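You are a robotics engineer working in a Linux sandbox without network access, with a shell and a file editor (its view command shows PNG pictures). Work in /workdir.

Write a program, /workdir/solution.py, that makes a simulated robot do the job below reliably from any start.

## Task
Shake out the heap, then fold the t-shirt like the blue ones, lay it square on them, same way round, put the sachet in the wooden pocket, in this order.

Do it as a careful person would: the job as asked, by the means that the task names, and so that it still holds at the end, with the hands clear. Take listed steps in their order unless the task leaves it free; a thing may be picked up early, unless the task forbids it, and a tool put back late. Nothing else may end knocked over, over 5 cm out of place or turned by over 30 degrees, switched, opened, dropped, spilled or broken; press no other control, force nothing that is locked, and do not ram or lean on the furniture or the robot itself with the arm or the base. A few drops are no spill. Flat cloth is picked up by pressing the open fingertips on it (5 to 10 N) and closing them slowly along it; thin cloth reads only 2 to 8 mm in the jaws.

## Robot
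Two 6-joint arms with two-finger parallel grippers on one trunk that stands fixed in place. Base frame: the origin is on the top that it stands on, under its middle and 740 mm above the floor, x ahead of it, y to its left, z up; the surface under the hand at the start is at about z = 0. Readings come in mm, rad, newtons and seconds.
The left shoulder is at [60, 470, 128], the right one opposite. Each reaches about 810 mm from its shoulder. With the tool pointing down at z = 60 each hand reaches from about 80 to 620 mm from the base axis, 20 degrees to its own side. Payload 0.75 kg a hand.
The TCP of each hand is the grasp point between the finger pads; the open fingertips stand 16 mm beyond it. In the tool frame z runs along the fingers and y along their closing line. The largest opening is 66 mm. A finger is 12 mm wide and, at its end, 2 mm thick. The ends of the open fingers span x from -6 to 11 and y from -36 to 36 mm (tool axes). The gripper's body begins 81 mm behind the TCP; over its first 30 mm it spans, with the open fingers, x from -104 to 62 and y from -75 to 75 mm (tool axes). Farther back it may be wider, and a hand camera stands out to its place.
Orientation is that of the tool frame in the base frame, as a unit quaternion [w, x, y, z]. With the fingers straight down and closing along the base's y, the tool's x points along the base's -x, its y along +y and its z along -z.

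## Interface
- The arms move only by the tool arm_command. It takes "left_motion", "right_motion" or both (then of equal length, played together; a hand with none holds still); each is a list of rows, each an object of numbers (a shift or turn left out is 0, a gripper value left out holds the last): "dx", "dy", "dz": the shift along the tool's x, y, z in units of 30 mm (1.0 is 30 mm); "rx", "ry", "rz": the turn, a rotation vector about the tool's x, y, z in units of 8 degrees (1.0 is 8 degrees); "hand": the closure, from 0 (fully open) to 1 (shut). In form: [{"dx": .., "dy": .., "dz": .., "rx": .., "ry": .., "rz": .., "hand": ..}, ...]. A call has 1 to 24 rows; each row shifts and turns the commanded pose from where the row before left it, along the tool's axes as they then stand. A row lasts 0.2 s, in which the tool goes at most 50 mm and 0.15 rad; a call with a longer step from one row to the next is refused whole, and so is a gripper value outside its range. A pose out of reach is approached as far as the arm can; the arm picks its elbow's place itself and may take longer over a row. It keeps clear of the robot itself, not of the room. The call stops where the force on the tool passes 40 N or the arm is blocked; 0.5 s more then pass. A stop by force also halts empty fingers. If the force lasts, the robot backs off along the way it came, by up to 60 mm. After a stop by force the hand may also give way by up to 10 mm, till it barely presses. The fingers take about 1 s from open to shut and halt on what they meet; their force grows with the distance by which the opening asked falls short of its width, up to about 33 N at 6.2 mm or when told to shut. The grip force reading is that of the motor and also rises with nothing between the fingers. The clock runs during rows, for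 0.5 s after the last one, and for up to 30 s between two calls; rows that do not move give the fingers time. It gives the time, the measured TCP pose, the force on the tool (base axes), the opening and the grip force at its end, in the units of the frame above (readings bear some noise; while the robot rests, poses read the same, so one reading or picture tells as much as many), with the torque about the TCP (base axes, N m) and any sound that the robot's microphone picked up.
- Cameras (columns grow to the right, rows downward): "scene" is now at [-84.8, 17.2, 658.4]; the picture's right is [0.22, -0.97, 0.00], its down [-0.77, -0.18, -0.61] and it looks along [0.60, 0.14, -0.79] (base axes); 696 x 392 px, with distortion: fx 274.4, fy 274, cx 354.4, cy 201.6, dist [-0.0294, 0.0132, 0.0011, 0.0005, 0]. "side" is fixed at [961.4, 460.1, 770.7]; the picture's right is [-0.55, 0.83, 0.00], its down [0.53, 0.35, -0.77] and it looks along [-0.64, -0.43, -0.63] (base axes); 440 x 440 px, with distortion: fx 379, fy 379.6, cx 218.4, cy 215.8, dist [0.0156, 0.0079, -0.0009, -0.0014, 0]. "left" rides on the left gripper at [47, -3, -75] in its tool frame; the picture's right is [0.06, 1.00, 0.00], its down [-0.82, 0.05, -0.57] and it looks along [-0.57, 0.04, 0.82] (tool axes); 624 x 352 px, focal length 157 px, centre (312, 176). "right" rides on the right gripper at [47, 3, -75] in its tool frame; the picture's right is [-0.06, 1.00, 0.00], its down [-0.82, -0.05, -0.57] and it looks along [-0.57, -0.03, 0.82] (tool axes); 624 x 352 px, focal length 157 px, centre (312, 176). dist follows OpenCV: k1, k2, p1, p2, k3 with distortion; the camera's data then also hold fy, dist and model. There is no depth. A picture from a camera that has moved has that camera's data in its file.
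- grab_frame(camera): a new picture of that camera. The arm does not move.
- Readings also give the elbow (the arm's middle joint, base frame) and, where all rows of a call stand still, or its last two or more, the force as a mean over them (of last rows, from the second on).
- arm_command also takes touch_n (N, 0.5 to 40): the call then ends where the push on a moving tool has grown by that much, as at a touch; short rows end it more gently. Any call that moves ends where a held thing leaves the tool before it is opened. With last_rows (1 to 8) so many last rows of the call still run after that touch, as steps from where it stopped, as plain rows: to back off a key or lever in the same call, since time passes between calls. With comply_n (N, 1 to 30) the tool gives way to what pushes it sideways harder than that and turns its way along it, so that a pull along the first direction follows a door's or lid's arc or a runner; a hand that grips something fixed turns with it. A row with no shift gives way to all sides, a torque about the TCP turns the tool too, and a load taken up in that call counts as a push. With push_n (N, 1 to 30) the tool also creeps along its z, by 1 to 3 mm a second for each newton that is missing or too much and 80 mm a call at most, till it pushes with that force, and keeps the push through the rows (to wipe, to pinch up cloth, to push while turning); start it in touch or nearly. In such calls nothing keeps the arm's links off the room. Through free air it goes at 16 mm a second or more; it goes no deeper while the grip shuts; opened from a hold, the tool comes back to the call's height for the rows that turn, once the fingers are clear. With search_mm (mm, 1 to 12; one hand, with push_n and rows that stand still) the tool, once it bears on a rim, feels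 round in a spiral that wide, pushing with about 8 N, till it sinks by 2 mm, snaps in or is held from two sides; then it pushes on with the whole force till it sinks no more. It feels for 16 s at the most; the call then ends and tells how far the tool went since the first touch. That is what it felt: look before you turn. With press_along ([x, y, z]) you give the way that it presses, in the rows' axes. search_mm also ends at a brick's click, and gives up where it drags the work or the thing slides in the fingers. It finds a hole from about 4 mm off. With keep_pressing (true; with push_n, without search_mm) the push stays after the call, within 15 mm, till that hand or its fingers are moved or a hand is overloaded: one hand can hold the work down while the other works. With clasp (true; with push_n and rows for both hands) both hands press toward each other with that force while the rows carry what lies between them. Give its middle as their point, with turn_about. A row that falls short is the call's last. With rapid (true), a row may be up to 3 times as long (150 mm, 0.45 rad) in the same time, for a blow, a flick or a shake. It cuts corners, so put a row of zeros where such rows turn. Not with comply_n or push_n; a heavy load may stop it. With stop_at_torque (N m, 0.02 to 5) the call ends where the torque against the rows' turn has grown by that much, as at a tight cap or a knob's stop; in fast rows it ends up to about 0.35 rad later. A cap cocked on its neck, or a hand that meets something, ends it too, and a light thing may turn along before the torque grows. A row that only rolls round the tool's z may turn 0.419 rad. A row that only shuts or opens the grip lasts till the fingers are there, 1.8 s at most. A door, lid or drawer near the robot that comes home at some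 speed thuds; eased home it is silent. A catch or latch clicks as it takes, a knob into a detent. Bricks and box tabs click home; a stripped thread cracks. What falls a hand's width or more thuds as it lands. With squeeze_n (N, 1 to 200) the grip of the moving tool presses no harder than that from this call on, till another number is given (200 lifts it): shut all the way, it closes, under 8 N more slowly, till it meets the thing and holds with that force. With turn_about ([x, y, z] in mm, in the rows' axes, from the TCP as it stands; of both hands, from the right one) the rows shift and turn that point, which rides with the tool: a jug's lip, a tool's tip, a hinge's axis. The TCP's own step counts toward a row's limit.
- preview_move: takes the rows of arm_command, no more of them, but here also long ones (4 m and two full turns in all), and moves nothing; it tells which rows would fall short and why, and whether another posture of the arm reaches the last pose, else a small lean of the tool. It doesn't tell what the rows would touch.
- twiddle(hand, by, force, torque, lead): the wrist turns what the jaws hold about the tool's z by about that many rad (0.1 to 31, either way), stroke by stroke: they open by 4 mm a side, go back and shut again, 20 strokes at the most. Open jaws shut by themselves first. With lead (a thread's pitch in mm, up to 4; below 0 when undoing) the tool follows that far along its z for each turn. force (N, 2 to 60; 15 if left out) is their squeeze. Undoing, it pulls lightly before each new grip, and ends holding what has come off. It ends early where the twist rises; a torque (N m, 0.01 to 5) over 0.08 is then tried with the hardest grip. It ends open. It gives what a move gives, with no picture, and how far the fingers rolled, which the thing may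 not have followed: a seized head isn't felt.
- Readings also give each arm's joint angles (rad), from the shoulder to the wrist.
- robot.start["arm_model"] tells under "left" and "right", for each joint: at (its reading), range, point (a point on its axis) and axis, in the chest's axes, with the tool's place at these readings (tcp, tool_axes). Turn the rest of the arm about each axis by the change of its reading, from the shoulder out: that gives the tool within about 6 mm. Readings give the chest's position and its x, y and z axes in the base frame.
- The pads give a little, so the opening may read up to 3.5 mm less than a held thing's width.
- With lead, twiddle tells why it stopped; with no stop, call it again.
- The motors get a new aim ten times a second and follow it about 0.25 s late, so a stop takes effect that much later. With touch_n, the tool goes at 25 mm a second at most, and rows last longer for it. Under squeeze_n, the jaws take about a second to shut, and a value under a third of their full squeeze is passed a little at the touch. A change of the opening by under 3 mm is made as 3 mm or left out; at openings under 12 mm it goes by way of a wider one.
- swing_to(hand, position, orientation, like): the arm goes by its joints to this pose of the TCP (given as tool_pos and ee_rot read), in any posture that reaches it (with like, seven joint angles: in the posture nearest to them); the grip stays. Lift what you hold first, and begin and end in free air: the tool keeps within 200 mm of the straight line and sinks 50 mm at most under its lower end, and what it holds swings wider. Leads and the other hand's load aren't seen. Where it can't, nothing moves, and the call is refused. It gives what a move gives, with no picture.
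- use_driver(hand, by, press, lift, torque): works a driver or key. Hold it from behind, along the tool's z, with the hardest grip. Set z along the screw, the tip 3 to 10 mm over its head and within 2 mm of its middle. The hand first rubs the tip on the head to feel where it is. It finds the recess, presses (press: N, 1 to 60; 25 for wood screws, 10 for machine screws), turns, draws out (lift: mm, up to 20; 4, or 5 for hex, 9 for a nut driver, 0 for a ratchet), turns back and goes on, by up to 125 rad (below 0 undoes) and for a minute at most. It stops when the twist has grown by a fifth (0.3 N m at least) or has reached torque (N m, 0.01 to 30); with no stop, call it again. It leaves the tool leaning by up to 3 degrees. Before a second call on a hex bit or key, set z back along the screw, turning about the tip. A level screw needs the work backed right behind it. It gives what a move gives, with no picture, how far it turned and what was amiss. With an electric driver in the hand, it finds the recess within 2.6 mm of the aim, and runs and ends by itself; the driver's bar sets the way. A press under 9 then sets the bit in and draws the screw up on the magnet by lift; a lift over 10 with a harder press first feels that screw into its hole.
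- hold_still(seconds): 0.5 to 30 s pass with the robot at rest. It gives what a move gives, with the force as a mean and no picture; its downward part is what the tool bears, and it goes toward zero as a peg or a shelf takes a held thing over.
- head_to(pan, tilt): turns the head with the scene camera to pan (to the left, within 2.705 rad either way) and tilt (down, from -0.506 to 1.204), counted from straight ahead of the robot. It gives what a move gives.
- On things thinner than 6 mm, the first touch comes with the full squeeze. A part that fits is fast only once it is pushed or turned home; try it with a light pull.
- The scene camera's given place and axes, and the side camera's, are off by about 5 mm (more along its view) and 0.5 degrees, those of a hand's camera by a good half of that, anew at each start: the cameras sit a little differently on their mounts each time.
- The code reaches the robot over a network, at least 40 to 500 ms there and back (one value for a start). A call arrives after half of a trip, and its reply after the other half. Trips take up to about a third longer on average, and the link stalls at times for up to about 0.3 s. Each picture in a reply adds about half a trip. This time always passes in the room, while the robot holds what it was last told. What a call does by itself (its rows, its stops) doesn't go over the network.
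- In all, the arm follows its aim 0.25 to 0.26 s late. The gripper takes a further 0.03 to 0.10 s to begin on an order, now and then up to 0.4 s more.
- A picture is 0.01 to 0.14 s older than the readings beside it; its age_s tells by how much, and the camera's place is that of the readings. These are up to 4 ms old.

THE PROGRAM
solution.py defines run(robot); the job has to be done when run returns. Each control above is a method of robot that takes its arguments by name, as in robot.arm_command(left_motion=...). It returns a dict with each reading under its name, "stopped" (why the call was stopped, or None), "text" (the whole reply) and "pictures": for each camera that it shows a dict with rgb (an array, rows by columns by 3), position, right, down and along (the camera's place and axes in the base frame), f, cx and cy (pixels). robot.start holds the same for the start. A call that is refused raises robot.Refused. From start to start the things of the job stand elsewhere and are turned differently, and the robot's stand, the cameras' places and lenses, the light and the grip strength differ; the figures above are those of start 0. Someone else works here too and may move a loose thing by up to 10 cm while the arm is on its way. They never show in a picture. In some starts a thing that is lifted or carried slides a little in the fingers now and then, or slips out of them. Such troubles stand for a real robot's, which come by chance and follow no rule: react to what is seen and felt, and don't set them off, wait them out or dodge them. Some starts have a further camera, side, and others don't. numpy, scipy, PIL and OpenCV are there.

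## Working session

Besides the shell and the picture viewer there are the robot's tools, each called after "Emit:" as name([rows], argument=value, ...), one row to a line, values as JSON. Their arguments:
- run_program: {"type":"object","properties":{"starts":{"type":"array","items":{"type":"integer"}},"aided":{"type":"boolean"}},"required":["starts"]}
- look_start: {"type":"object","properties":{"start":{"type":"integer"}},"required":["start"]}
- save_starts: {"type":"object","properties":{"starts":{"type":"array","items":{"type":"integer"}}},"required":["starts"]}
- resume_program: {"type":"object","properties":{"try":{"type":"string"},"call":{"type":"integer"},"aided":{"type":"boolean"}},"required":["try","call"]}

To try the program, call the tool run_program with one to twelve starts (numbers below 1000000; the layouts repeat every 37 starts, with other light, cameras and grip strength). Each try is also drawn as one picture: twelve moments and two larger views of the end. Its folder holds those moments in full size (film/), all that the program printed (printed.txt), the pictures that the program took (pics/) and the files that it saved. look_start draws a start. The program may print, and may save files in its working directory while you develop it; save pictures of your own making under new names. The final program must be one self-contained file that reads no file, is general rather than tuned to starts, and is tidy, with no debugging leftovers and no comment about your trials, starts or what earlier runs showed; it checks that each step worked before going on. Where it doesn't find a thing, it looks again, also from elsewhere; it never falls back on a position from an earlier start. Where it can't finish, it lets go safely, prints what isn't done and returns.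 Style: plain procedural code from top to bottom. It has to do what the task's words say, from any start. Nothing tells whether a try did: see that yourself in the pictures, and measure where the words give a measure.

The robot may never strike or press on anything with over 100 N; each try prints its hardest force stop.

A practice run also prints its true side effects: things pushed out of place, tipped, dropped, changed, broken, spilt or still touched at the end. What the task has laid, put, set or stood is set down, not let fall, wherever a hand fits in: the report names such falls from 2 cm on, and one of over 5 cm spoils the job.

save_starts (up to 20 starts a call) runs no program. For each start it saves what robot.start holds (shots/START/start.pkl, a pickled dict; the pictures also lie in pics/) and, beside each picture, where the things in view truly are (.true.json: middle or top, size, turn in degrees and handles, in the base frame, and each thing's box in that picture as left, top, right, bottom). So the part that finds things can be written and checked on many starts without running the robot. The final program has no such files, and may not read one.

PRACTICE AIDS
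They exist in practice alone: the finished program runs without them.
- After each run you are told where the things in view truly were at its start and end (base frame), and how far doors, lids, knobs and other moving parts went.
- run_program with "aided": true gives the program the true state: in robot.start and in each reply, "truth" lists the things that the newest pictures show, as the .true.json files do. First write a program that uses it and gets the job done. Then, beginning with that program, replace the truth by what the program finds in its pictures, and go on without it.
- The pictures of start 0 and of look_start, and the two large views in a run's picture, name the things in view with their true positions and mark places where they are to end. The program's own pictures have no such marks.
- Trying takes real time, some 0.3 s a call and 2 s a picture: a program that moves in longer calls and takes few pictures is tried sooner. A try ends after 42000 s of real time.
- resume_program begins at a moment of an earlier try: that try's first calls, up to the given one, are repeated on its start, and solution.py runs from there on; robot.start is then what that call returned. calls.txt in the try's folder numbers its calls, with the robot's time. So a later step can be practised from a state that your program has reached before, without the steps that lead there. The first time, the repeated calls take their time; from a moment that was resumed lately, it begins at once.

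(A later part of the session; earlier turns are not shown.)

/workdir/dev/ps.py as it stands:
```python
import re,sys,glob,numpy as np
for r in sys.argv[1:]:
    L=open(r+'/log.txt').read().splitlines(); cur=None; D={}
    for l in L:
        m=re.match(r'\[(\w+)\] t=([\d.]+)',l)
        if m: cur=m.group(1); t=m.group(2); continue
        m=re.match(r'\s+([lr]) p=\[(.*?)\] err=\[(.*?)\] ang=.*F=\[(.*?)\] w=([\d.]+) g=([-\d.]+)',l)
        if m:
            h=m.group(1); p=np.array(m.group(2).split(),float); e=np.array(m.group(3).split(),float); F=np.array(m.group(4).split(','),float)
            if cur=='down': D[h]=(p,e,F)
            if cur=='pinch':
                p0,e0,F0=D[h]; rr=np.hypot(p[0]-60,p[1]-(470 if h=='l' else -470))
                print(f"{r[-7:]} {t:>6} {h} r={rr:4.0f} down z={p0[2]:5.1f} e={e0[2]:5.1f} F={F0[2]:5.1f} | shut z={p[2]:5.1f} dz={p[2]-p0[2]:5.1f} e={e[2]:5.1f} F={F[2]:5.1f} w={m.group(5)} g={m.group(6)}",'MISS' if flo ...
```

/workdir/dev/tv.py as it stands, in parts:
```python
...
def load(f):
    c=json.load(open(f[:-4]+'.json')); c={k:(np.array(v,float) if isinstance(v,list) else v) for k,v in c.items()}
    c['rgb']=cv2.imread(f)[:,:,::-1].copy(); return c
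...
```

```bash
cd /workdir; for s in 21 32; do grep -n -B6 -A8 "STOPPED" runs/014_start$s/log.txt | cut -c1-200 | head -40; echo ----; done; sed -n 50,66p runs/014_start20/calls.txt; python3 dev/ps.py runs/014* | cut -c1-200 | head -120
```

```text
77-== hem 120.7 [305.8889996  207.41611117  -3.50362128] {'name': 'folded blue t-shirt', 'centre': [303.0, 197.0, 39.0], 'size': [189.0, 229.0, 21.0], 'yaw': 87.0, 'tilt': 0, 'foot_top_z': [29.0, 50.0
78-strip [(20, 83, 81), (80, 84, 83), (140, 83, 86), (200, 89, 89), (260, 92, 90), (320, 94, 96), (380, 97, 99)] ext [-13. -99.] [426.  98.]
79-   match left [-2. -6.] miss 37 of 2187
80-   side, edge [None, 2.0]
81-   match right [-2. -2.] miss 50 of 2190
82-   side, edge [None, -1.0]
83:   STOPPED stopped in row 3 (right hand): the force on the tool passed its limit at 44 N (the readings are from after the stop); the commanded pose is now the measured one []
84-   lag {'left': array([ 2.2, -2.4,  8.5]), 'right': array([-0.7,  1. ,  6.4])}
85-[down] t=127.5 stop=stopped in row 3 (right hand): the force on the tool passed its limit at 44 N (the readings are from after the stop); the commanded pose is now the measured one
86-    l p=[119.2  18.   22.5] err=[0. 0. 0.] ang=[0. 0. 0.] F=[0.7, 0.2, 1.1] w=30.5 g=0.1
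87-    r p=[ 122.7 -118.5   21.8] err=[0. 0. 0.] ang=[0. 0. 0.] F=[-0.2, -0.6, 5.9] w=30.5 g=0.1
88-[pinch] t=130.0 stop=None
89-    l p=[126.1  14.6  22.3] err=[-3.9 -3.7  9.7] ang=[-1.1 -0.2 -0.5] F=[-3.3, 1.9, 6.9] w=2.7 g=24.3
90-    r p=[ 131.8 -117.9   23.4] err=[-1.7  0.3  5.6] ang=[ 0.5 -0.2  0.2] F=[-2.4, -0.3, 4.5] w=3.5 g=23.8
91-   shoulders {'left': np.float64(419.1455512499275), 'right': np.float64(405.40914048855626)} across {'left': np.float64(64.99152306246206), 'right': np.float64(63.61545856563028)} land 379.2773458
----
81-== hem 113.2 [332.61785891 199.60103799  -8.64986823] {'name': 'folded blue t-shirt', 'centre': [331.0, 205.0, 39.0], 'size': [189.0, 229.0, 21.0], 'yaw': 82.0, 'tilt': 0, 'foot_top_z': [29.0, 50.0
82-strip [(20, 97, 79), (80, 93, 90), (140, 94, 96), (200, 93, 97), (260, 92, 94), (320, 93, 92), (380, 96, 85)] ext [-16. -97.] [424.  98.]
83-   match left [-4. -4.] miss 41 of 2205
84-   side, edge [None, -1.0]
85-   match right [-10.   6.] miss 27 of 2119
86-   side, edge [None, -1.0]
87:   STOPPED stopped in row 2 (right hand): the force on the tool passed its limit at 46 N (the readings are from after the stop); the commanded pose is now the measured one []
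88-   lag {'left': array([4.6, 3.1, 1.8]), 'right': array([1.9, 0.9, 4.3])}
89-[down] t=119.1 stop=stopped in row 2 (right hand): the force on the tool passed its limit at 46 N (the readings are from after the stop); the commanded pose is now the measured one
90-    l p=[123.1  15.9  18.4] err=[0. 0. 0.] ang=[0. 0. 0.] F=[0.4, 1.2, 1.6] w=31.0 g=0.4
91-    r p=[ 115.  -124.6   23. ] err=[0. 0. 0.] ang=[0. 0. 0.] F=[0.3, -1.3, 5.2] w=31.0 g=0.1
92-[pinch] t=121.5 stop=None
93-    l p=[132.   13.5  17.2] err=[-1.9 -2.5  8.7] ang=[-1.   0.   0.3] F=[-1.5, 0.6, 4.4] w=1.9 g=24.0
94-    r p=[ 123.9 -123.6   24. ] err=[-1.9  0.9  5.6] ang=[0.6 0.2 0.2] F=[-2.3, -1.4, 3.9] w=1.9 g=24.2
95-   shoulders {'left': np.float64(406.93473617453344), 'right': np.float64(401.98845815882794)} across {'left': np.float64(78.45614753295838), 'right': np.float64(61.084892101879646)} land 377.46159
----
50 93.3 s grab_frame
51 93.6 s grab_frame
52 96.0 s arm_command
53 96.0 s grab_frame
54 97.4 s arm_command
55 99.2 s arm_command
56 103.8 s arm_command
57 103.8 s grab_frame
58 105.9 s arm_command
59 108.3 s arm_command
60 108.3 s grab_frame
61 110.8 s arm_command
62 110.9 s grab_frame
63 111.2 s grab_frame
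64 112.4 s arm_command
65 113.5 s arm_command
66 116.3 s arm_command
start17   15.0 l r= 407 down z= 18.4 e= 14.9 F= 12.7 | shut z= 18.6 dz=  0.2 e= 15.1 F= 14.9 w=4.0 g=24.0 
start17   15.0 r r= 501 down z= 21.1 e= 18.2 F= 21.7 | shut z= 21.3 dz=  0.2 e= 15.9 F= 12.4 w=2.2 g=23.9 
start17   40.2 l r= 540 down z= 15.5 e= 10.8 F=  6.6 | shut z= 15.4 dz= -0.1 e= 15.6 F= 13.8 w=2.2 g=23.7 
start17   40.2 r r= 515 down z= 16.0 e= 10.9 F= 13.1 | shut z= 15.0 dz= -1.0 e=  9.9 F= 10.1 w=0.0 g=19.0 MISS
start17   48.2 r r= 521 down z= 16.4 e=  7.5 F=  6.8 | shut z= 14.9 dz= -1.5 e= 10.5 F= 10.4 w=0.0 g=18.1 MISS
start17   55.8 r r= 525 down z= 16.8 e=  7.9 F=  6.2 | shut z= 14.6 dz= -2.2 e= 11.0 F= 11.4 w=0.0 g=18.2 MISS
start17   70.1 l r= 533 down z= 15.2 e= 10.4 F= 13.5 | shut z= 15.3 dz=  0.1 e= 10.5 F= 10.9 w=2.2 g=24.2 
start17   70.1 r r= 528 down z= 15.7 e= 11.0 F=  9.7 | shut z= 14.5 dz= -1.2 e= 10.3 F=  8.3 w=0.0 g=18.5 MISS
start17   78.1 r r= 524 down z= 15.9 e= 12.0 F= 14.6 | shut z= 14.6 dz= -1.3 e= 10.7 F= 10.1 w=0.0 g=18.4 MISS
start17   86.1 r r= 524 down z= 16.1 e= 13.2 F= 15.1 | shut z= 14.7 dz= -1.4 e= 11.8 F= 11.0 w=0.0 g=17.3 MISS
start17  100.1 l r= 537 down z= 15.0 e= 13.3 F= 14.8 | shut z= 15.4 dz=  0.4 e= 13.7 F= 12.6 w=2.2 g=24.0 
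start17  100.1 r r= 529 down z= 15.9 e=  9.4 F= 12.8 | shut z= 14.3 dz= -1.6 e=  7.8 F=  8.6 w=0.0 g=19.3 MISS
start17  108.1 r r= 524 down z= 16.0 e= 10.9 F= 12.4 | shut z= 14.5 dz= -1.5 e=  9.4 F=  9.7 w=0.0 g=19.0 MISS
start17  116.1 r r= 521 down z= 16.2 e= 11.2 F= 13.4 | shut z= 14.6 dz= -1.6 e=  9.6 F=  9.7 w=0.0 g=19.2 MISS
start20   13.1 l r= 424 down z= 19.5 e= 15.1 F= 11.7 | shut z= 19.1 dz= -0.4 e= 14.7 F= 12.3 w=2.9 g=32.9 
start20   13.1 r r= 704 down z= 14.6 e= 18.6 F=  8.0 | shut z= 15.6 dz=  1.0 e= 23.4 F= 10.2 w=1.9 g=33.4 
start20   34.6 l r= 553 down z= 21.4 e= 19.2 F= 17.3 | shut z= 21.3 dz= -0.1 e= 19.1 F= 14.0 w=2.1 g=33.5 
start20   34.6 r r= 497 down z= 16.8 e= 14.0 F= 16.0 | shut z= 17.5 dz=  0.7 e= 14.7 F= 12.1 w=1.9 g=32.7 
start20   55.2 l r= 379 down z= 17.8 e= 11.8 F= 22.2 | shut z= 17.7 dz= -0.1 e=  9.6 F=  9.9 w=1.3 g=32.6 
start20   55.2 r r= 301 down z= 16.5 e= 10.3 F= 22.0 | shut z= 16.4 dz= -0.1 e=  8.6 F= 12.7 w=2.3 g=33.0 
start20   77.0 l r= 453 down z= 17.9 e= 13.4 F= 18.4 | shut z= 18.6 dz=  0.7 e= 13.9 F= 11.2 w=2.5 g=25.4 
start20   77.0 r r= 433 down z= 16.7 e= 12.1 F= 17.5 | shut z= 16.5 dz= -0.2 e= 11.9 F= 11.1 w=2.1 g=33.2 
start20  116.3 l r= 438 down z= 18.6 e= 13.4 F= 23.0 | shut z= 18.7 dz=  0.1 e= 10.5 F=  8.5 w=2.7 g=33.3 
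start20  116.3 r r= 351 down z= 18.6 e= 13.0 F= 24.5 | shut z= 19.2 dz=  0.6 e= 10.7 F= 10.7 w=2.3 g=33.4 
start20  127.5 l r= 618 down z= 25.5 e= 18.4 F= 13.6 | shut z= 25.8 dz=  0.3 e= 18.7 F= 12.7 w=4.2 g=33.2 
start20  127.5 r r= 565 down z= 20.5 e= 18.5 F= 16.8 | shut z= 18.9 dz= -1.6 e= 16.9 F= 11.4 w=5.2 g=32.8 
start21   13.4 l r= 397 down z= 21.5 e= 18.2 F= 15.2 | shut z= 20.9 dz= -0.6 e= 17.6 F= 14.4 w=3.2 g=23.9 
start21   13.4 r r= 539 down z= 19.7 e= 17.5 F=  9.8 | shut z= 19.9 dz=  0.2 e= 18.0 F= 11.5 w=3.0 g=23.7 
start21   36.6 l r= 543 down z= 20.3 e= 18.1 F= 17.2 | shut z= 20.4 dz=  0.1 e= 18.2 F= 14.7 w=1.9 g=24.3 
start21   36.6 r r= 498 down z= 19.2 e=  4.5 F=  0.9 | shut z= 18.3 dz= -0.9 e= 14.2 F= 12.9 w=2.4 g=23.9 
start21   58.9 l r= 396 down z= 18.7 e= 15.0 F= 19.9 | shut z= 19.0 dz=  0.3 e= 14.3 F= 13.5 w=2.4 g=24.6 
start21   58.9 r r= 314 down z= 17.4 e=  9.8 F= 21.2 | shut z= 17.6 dz=  0.2 e=  8.7 F= 10.9 w=2.4 g=24.1 
start21   88.0 l r= 458 down z= 17.9 e= 15.0 F= 19.0 | shut z= 18.3 dz=  0.4 e= 14.8 F= 12.1 w=1.9 g=24.0 
start21   88.0 r r= 399 down z= 16.7 e= 11.6 F= 19.6 | shut z= 16.9 dz=  0.2 e= 10.9 F= 11.7 w=3.0 g=6.2 
start21  130.0 l r= 460 down z= 22.5 e=  0.0 F=  1.1 | shut z= 22.3 dz= -0.2 e=  9.7 F=  6.9 w=2.7 g=24.3 
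start21  130.0 r r= 359 down z= 21.8 e=  0.0 F=  5.9 | shut z= 23.4 dz=  1.6 e=  5.6 F=  4.5 w=3.5 g=23.8 
start21  142.8 l r= 628 down z= 24.8 e= 17.0 F= 10.7 | shut z= 27.4 dz=  2.6 e= 19.6 F= 12.7 w=6.2 g=24.5 
start21  142.8 r r= 577 down z= 20.7 e=  5.5 F=  4.3 | shut z= 21.2 dz=  0.5 e= 14.8 F= 12.4 w=3.0 g=24.1 
start27   13.3 l r= 455 down z= 20.0 e= 14.8 F= 11.3 | shut z= 19.9 dz= -0.1 e= 14.7 F= 15.1 w=3.0 g=32.4 
start27   13.3 r r= 714 down z= 20.9 e= 12.0 F=  8.8 | shut z= 21.1 dz=  0.2 e= 14.5 F= 11.7 w=2.2 g=33.1 
start27   37.2 l r= 536 down z= 17.9 e= 12.3 F= 11.5 | shut z= 18.5 dz=  0.6 e= 12.9 F= 11.5 w=2.2 g=33.4 
start27   37.2 r r= 493 down z= 17.9 e=  9.6 F= 18.3 | shut z= 18.0 dz=  0.1 e=  9.5 F= 14.0 w=1.5 g=32.7 
start27   58.9 l r= 382 down z= 16.0 e=  9.0 F= 20.1 | shut z= 16.6 dz=  0.6 e=  8.6 F= 11.1 w=2.2 g=32.6 
start27   58.9 r r= 290 down z= 17.3 e=  4.3 F= 14.0 | shut z= 17.4 dz=  0.1 e=  4.4 F= 16.8 w=0.0 g=26.1 MISS
start27   65.2 r r= 295 down z= 17.0 e=  4.6 F= 14.2 | shut z= 17.6 dz=  0.6 e=  5.2 F= 18.2 w=1.9 g=33.1 
start27   79.0 l r= 455 down z= 19.3 e= 16.3 F=  2.6 | shut z= 16.8 dz= -2.5 e= 22.7 F= 13.4 w=2.2 g=33.0 
start27   79.0 r r= 442 down z= 16.9 e=  8.0 F= 17.5 | shut z= 17.1 dz=  0.2 e=  8.2 F= 11.2 w=2.1 g=32.8 
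start27  122.3 l r= 441 down z= 20.0 e= 17.3 F=  4.6 | shut z= 18.7 dz= -1.3 e= 22.4 F=  9.5 w=1.9 g=33.2 
start27  122.3 r r= 359 down z= 21.0 e=  7.3 F= 22.5 | shut z= 20.9 dz= -0.1 e=  5.0 F=  5.8 w=2.2 g=33.2 
start27  139.1 l r= 594 down z= 21.6 e=  6.6 F=  1.1 | shut z= 21.5 dz= -0.1 e= 19.2 F=  7.7 w=4.3 g=32.4 
start27  139.1 r r= 594 down z= 23.0 e=  8.0 F=  9.8 | shut z= 21.5 dz= -1.5 e=  6.8 F= 10.2 w=5.0 g=4.5 
start32   12.0 l r= 483 down z= 17.1 e= 12.9 F=  9.1 | shut z= 17.9 dz=  0.8 e= 14.9 F= 12.2 w=3.1 g=23.8 
start32   12.0 r r= 580 down z= 24.4 e= 21.9 F= 15.8 | shut z= 23.9 dz= -0.5 e= 21.4 F= 13.6 w=2.5 g=24.0 
start32   34.0 l r= 536 down z= 14.3 e=  8.9 F=  8.9 | shut z= 14.5 dz=  0.2 e= 10.7 F= 10.3 w=1.9 g=24.1 
start32   34.0 r r= 508 down z= 22.2 e= 18.4 F= 19.0 | shut z= 23.3 dz=  1.1 e= 18.8 F= 15.8 w=1.9 g=23.4 
start32   53.5 l r= 395 down z= 14.3 e=  8.0 F= 12.6 | shut z= 14.3 dz=  0.0 e=  8.0 F=  9.3 w=2.5 g=23.9 
start32   53.5 r r= 299 down z= 18.3 e= 11.0 F= 25.0 | shut z= 18.9 dz=  0.6 e=  9.3 F= 13.0 w=2.2 g=23.9 
start32   73.4 l r= 469 down z= 15.1 e=  9.2 F= 14.9 | shut z= 14.7 dz= -0.4 e=  8.8 F=  4.8 w=2.2 g=23.8 
start32   73.4 r r= 458 down z= 20.1 e= 16.8 F= 19.9 | shut z= 20.9 dz=  0.8 e= 16.5 F= 15.3 w=3.4 g=23.6 
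start32  121.5 l r= 462 down z= 18.4 e=  0.0 F=  1.6 | shut z= 17.2 dz= -1.2 e=  8.7 F=  4.4 w=1.9 g=24.0 
start32  121.5 r r= 352 down z= 23.0 e=  0.0 F=  5.2 | shut z= 24.0 dz=  1.0 e=  5.6 F=  3.9 w=1.9 g=24.2 
start32  132.7 l r= 628 down z= 16.3 e=  6.5 F=  2.5 | shut z= 14.2 dz= -2.1 e= 17.1 F= 12.5 w=2.8 g=23.6 
start32  132.7 r r= 583 down z= 29.3 e= 15.1 F= 13.7 | shut z= 27.5 dz= -1.8 e= 13.3 F= 12.6 w=1.9 g=24.1 
_start4   12.6 l r= 410 down z= 21.2 e= 17.9 F= 15.1 | shut z= 21.2 dz=  0.0 e= 17.9 F= 15.6 w=3.0 g=31.9 
_start4   12.6 r r= 537 down z= 21.8 e= 14.6 F=  9.6 | shut z= 22.2 dz=  0.4 e= 15.6 F= 10.0 w=2.3 g=32.6 
_start4   35.1 l r= 549 down z= 17.5 e= 15.7 F= 16.2 | shut z= 18.3 dz=  0.8 e= 16.5 F= 13.2 w=1.9 g=32.2 
_start4   35.1 r r= 493 down z= 18.4 e=  9.2 F=  8.0 | shut z= 18.6 dz=  0.2 e= 12.0 F= 13.0 w=1.9 g=32.4 
_start4   55.1 l r= 391 down z= 17.7 e= 13.3 F= 23.0 | shut z= 18.5 dz=  0.8 e= 11.6 F= 11.1 w=2.3 g=32.5 
_start4   55.1 r r= 301 down z= 17.3 e=  9.7 F= 12.0 | shut z= 18.0 dz=  0.7 e= 10.4 F= 17.3 w=2.3 g=31.7 
_start4   80.1 l r= 482 down z= 18.4 e= 15.8 F= 17.4 | shut z= 17.6 dz= -0.8 e= 15.0 F= 11.1 w=3.4 g=13.4 
_start4   80.1 r r= 472 down z= 17.8 e= 13.4 F= 17.0 | shut z= 18.8 dz=  1.0 e= 14.4 F= 12.7 w=2.3 g=32.4 
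_start4  126.2 l r= 461 down z= 24.4 e= 18.9 F= 22.2 | shut z= 23.8 dz= -0.6 e= 15.7 F= 11.6 w=2.7 g=31.8 
_start4  126.2 r r= 372 down z= 23.3 e= 11.2 F= 28.6 | shut z= 23.0 dz= -0.3 e=  7.9 F= 10.5 w=4.2 g=32.3 
_start4  137.4 l r= 630 down z= 21.3 e= 13.8 F=  6.0 | shut z= 22.5 dz=  1.2 e= 21.7 F= 13.2 w=3.0 g=31.6 
_start4  137.4 r r= 584 down z= 21.7 e=  6.6 F= 10.8 | shut z= 22.8 dz=  1.1 e=  7.7 F=  8.0 w=4.9 g=19.6 
_start5   13.2 l r= 485 down z= 20.4 e= 17.8 F= 13.3 | shut z= 20.4 dz=  0.0 e= 17.8 F= 13.8 w=3.1 g=30.6 
_start5   13.2 r r= 664 down z= 21.9 e=  9.7 F= 11.6 | shut z= 21.8 dz= -0.1 e=  9.6 F= 11.0 w=2.3 g=31.0 
_start5   37.1 l r= 546 down z= 16.1 e= 14.9 F= 17.5 | shut z= 16.8 dz=  0.7 e= 15.6 F= 12.6 w=2.3 g=30.7 
_start5   37.1 r r= 488 down z= 16.5 e=  6.6 F= 17.5 | shut z= 16.0 dz= -0.5 e=  6.1 F= 13.7 w=1.8 g=31.1 
_start5   57.6 l r= 395 down z= 16.2 e= 11.2 F= 20.1 | shut z= 16.8 dz=  0.6 e= 10.7 F= 11.9 w=2.0 g=31.4 
_start5   57.6 r r= 309 down z= 15.1 e= -0.1 F=  8.6 | shut z= 15.3 dz=  0.2 e=  1.3 F= 11.9 w=1.8 g=31.2 
_start5   84.1 l r= 484 down z= 17.6 e=  8.1 F=  2.7 | shut z= 16.3 dz= -1.3 e= 16.1 F= 14.0 w=2.3 g=9.7 
_start5   84.1 r r= 414 down z= 15.7 e=  5.6 F= 17.6 | shut z= 16.2 dz=  0.5 e=  6.1 F= 11.8 w=2.2 g=30.9 
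_start5  126.9 l r= 462 down z= 21.8 e= 16.5 F= 28.0 | shut z= 21.2 dz= -0.6 e= 12.1 F=  9.8 w=2.9 g=31.6 
_start5  126.9 r r= 365 down z= 20.1 e=  2.4 F= 28.3 | shut z= 19.3 dz= -0.8 e= -1.4 F=  8.9 w=3.2 g=31.0 
_start5  139.9 l r= 620 down z= 19.5 e= 14.6 F=  8.7 | shut z= 19.0 dz= -0.5 e= 16.3 F= 10.1 w=6.2 g=7.4 
_start5  139.9 r r= 579 down z= 20.3 e=  5.1 F=  9.6 | shut z= 16.5 dz= -3.8 e=  2.0 F=  9.3 w=2.0 g=30.5 
_start6   13.7 l r= 376 down z= 19.5 e= 14.3 F= 30.1 | shut z= 18.5 dz= -1.0 e= 10.2 F= 10.8 w=2.1 g=32.9 
_start6   13.7 r r= 518 down z= 18.1 e= 15.7 F= 10.3 | shut z= 17.8 dz= -0.3 e= 15.4 F= 10.1 w=2.4 g=33.3 
_start6   37.9 l r= 578 down z= 24.3 e= 15.9 F= 15.8 | shut z= 23.8 dz= -0.5 e= 15.4 F= 12.6 w=1.8 g=32.9 
_start6   37.9 r r= 492 down z= 20.3 e= 12.2 F= 13.0 | shut z= 20.2 dz= -0.1 e= 12.1 F= 12.3 w=2.1 g=32.7 
_start6   59.4 l r= 394 down z= 19.3 e= 14.5 F= 23.2 | shut z= 19.7 dz=  0.4 e= 12.2 F= 13.8 w=2.1 g=33.2 
_start6   59.4 r r= 294 down z= 16.2 e=  8.7 F= 19.5 | shut z= 16.5 dz=  0.3 e=  8.5 F= 14.2 w=2.1 g=33.5 
_start6   86.4 l r= 458 down z= 18.8 e= 15.5 F= 17.8 | shut z= 19.9 dz=  1.1 e= 16.6 F= 13.5 w=1.8 g=32.8 
_start6   86.4 r r= 417 down z= 17.9 e= 12.2 F= 17.1 | shut z= 19.0 dz=  1.1 e= 13.3 F= 14.8 w=2.1 g=33.5 
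_start6  126.6 l r= 426 down z= 22.0 e= 17.5 F= 32.5 | shut z= 20.5 dz= -1.5 e= 12.5 F= 11.1 w=1.8 g=33.1 
_start6  126.6 r r= 334 down z= 17.8 e= 10.0 F= 21.6 | shut z= 15.3 dz= -2.5 e=  5.8 F=  3.3 w=0.0 g=25.9 MISS
_start6  134.0 r r= 337 down z= 18.4 e= 11.6 F= 23.6 | shut z= 15.2 dz= -3.2 e=  5.8 F=  5.9 w=1.5 g=33.4 
_start6  146.5 l r= 632 down z= 27.5 e= 12.9 F= 12.5 | shut z= 24.2 dz= -3.3 e=  9.6 F=  8.8 w=2.7 g=33.1 
_start6  146.5 r r= 528 down z= 23.4 e=  7.4 F=  5.5 | shut z= 21.2 dz= -2.2 e= 11.6 F= 11.1 w=1.8 g=33.1 
```

```bash
cd /workdir; for s in 20 5 6 27; do echo "--- $s"; grep "== hem" runs/014_start$s/log.txt | cut -c1-170;  sed -n '/== lay/,$p' runs/014_start$s/log.txt | grep -A4 -m1 "\[laid" | cut -c1-230; grep "match" runs/014_start$s/log.txt | tail -4 | tr '\n' ' '; echo; done; python3 - <<'E'
import json
t=json.load(open('/workdir/shots/20/pics/000_scene.true.json'))
for x in t['things']: print({k:v for k,v in x.items() if k!='box'})
E
```

```text
--- 20
== hem 108.3 [297.53034538 197.1568885    1.25052246] {'name': 'folded blue t-shirt', 'centre': [302.0, 193.0, 39.0], 'size': [189.0, 229.0, 21.0], 'yaw': 92.0, 'tilt': 0
[laid] t=137.8 stop=None
    l p=[232.  273.6  96. ] err=[ 1.  -1.3  5.4] ang=[-1.  -0.6  0.1] F=[0.6, 1.3, 2.9] w=4.0 g=32.9
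    r p=[227.7 117.8  91.9] err=[4.5 1.7 3.2] ang=[-0.1 -0.7  0.1] F=[1.7, 4.8, 0.8] w=4.6 g=32.7
   on pile {'collar': np.float64(-79.8), 'far': np.float64(110.4), 'near_v': np.float64(54.5), 'far_v': np.float64(4.6), 'width': np.float64(136.3)}
   truth {'centre': [313.0, 195.0, 65.0], 'corners': [[224.0, 111.0, 80.0], [401.0, 93.0, 61.0], [404.0, 293.0, 55.0], [243.0, 290.0, 84.0]], 'top_z': 105.0, 'own_corners': [[220.0, 171.0, 83.0], [237.0, 231.0, 80.0], [326.0, 195.
   match left [14.  2.] miss 45 of 2260    match right [ 2. -2.] miss 48 of 2190    match left [ 2. -4.] miss 52 of 1696    match right [-12.   4.] miss 23 of 1652 
--- 5
== hem 118.4 [294.54544282 201.23602017   1.55373581] {'name': 'folded blue t-shirt', 'centre': [299.0, 192.0, 39.0], 'size': [189.0, 229.0, 21.0], 'yaw': 93.0, 'tilt': 0
[laid] t=151.1 stop=None
    l p=[219.5 265.2  96.1] err=[ 2.1 -1.8  6.2] ang=[-1.1 -0.6  0.4] F=[0.1, -0.7, 3.5] w=5.6 g=5.3
    r p=[243.2 120.4  78.3] err=[ 4.4 -2.8 -9.1] ang=[-1.4 -0.9 -0.2] F=[1.5, 1.4, 2.7] w=1.7 g=30.8
   on pile {'collar': np.float64(-68.9), 'far': np.float64(112.6), 'near_v': np.float64(9.3), 'far_v': np.float64(23.7), 'width': np.float64(175.5)}
   truth {'centre': [326.0, 221.0, 68.0], 'corners': [[225.0, 304.0, 69.0], [262.0, 90.0, 55.0], [400.0, 124.0, 72.0], [400.0, 317.0, 70.0]], 'top_z': 108.0, 'own_corners': [[351.0, 305.0, 10.0], [224.0, 231.0, 67.0], [305.0, 203.
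   match left [  0. -14.] miss 29 of 2172    match right [ 2. 10.] miss 82 of 1939    match left [-12.  -6.] miss 80 of 1799    match right [ 4. 10.] miss 24 of 1332 
--- 6
== hem 117.0 [311.63639013 190.99446394  -8.14495979] {'name': 'folded blue t-shirt', 'centre': [310.0, 187.0, 39.0], 'size': [189.0, 229.0, 21.0], 'yaw': 83.0, 'tilt': 0
[laid] t=158.6 stop=None
    l p=[256.  278.9  97.1] err=[ 1.7 -0.8  6.1] ang=[-0.5 -0.4  0.6] F=[1.3, -0.3, 2.2] w=2.4 g=32.8
    r p=[244.4 121.5  95.2] err=[ 3.1 -1.1  6.9] ang=[ 0.4 -0.4 -0.1] F=[0.3, 0.7, 1.6] w=1.5 g=33.0
   on pile {'collar': np.float64(-67.2), 'far': np.float64(127.4), 'near_v': np.float64(30.3), 'far_v': np.float64(21.4), 'width': np.float64(169.6)}
   truth {'centre': [345.0, 188.0, 65.0], 'corners': [[240.0, 125.0, 80.0], [410.0, 53.0, 38.0], [426.0, 288.0, 55.0], [259.0, 292.0, 67.0]], 'top_z': 115.0, 'own_corners': [[336.0, 141.0, 51.0], [251.0, 251.0, 60.0], [317.0, 159.
   match right [  4. -18.] miss 42 of 2165    match right [  4. -16.] miss 40 of 2390    match left [-10.   0.] miss 41 of 1827    match right [0. 4.] miss 17 of 1476 
--- 27
== hem 113.9 [309.75796638 209.13151365  -1.46137973] {'name': 'folded blue t-shirt', 'centre': [309.0, 209.0, 39.0], 'size': [189.0, 229.0, 21.0], 'yaw': 89.0, 'tilt': 0
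[laid] t=150.9 stop=None
    l p=[253.3 293.9  99.5] err=[3.1 0.2 8.5] ang=[-1.6 -0.6  0.3] F=[2.3, -0.8, 1.9] w=4.0 g=33.2
    r p=[260.3 121.   73.3] err=[  5.1  -1.9 -15. ] ang=[-1.2  0.6 -0.4] F=[4.8, 7.1, 3.3] w=2.5 g=33.4
   on pile {'collar': np.float64(-62.8), 'far': np.float64(111.3), 'near_v': np.float64(5.1), 'far_v': np.float64(25.4), 'width': np.float64(195.6)}
   truth {'centre': [330.0, 219.0, 62.0], 'corners': [[263.0, 336.0, 71.0], [272.0, 62.0, 47.0], [423.0, 128.0, 66.0], [402.0, 325.0, 58.0]], 'top_z': 114.0, 'own_corners': [[272.0, 62.0, 47.0], [287.0, 325.0, 114.0], [329.0, 199.
   match left [-6. -4.] miss 33 of 2450    match right [-6. 12.] miss 67 of 2140    match left [-4. -6.] miss 21 of 1960    match right [4. 6.] miss 21 of 1449 
{'name': 'yellow t-shirt', 'centre': [466.0, 116.0, 32.0], 'corners': [[358.0, 131.0, 2.0], [562.0, 41.0, 3.0], [577.0, 96.0, 4.0], [387.0, 216.0, 8.0]], 'top_z': 111.0, 'own_corners': [[540.0, 143.0, 1.0], [473.0, 115.0, 1.0], [391.0, 197.0, 1.0], [540.0, 58.0, 1.0]], 'lies_open': 0.2, 'neck': [379.0, 114.0, 5.0]}
{'name': 'sachet', 'centre': [488.0, -344.0, 11.0], 'size': [64.0, 42.0, 22.0], 'yaw': 108.0, 'tilt': 0, 'foot_top_z': [0.0, 22.0]}
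{'name': 'wooden pocket', 'top': [342.0, 379.0, 8.0], 'size': [116.0, 68.0], 'yaw': 109.0}
{'name': 'linen board', 'centre': [465.0, 420.0, 13.0], 'size': [230.0, 340.0, 26.0], 'yaw': 109.0, 'tilt': 0, 'foot_top_z': [0.0, 26.0]}
{'name': 'folded blue t-shirt', 'centre': [511.0, 433.0, 39.0], 'size': [189.0, 229.0, 21.0], 'yaw': 109.0, 'tilt': 0, 'foot_top_z': [29.0, 50.0]}
{'name': 'folded blue t-shirt', 'centre': [507.0, 435.0, 18.0], 'size': [189.0, 229.0, 21.0], 'yaw': 108.0, 'tilt': 0, 'foot_top_z': [6.0, 30.0]}
```

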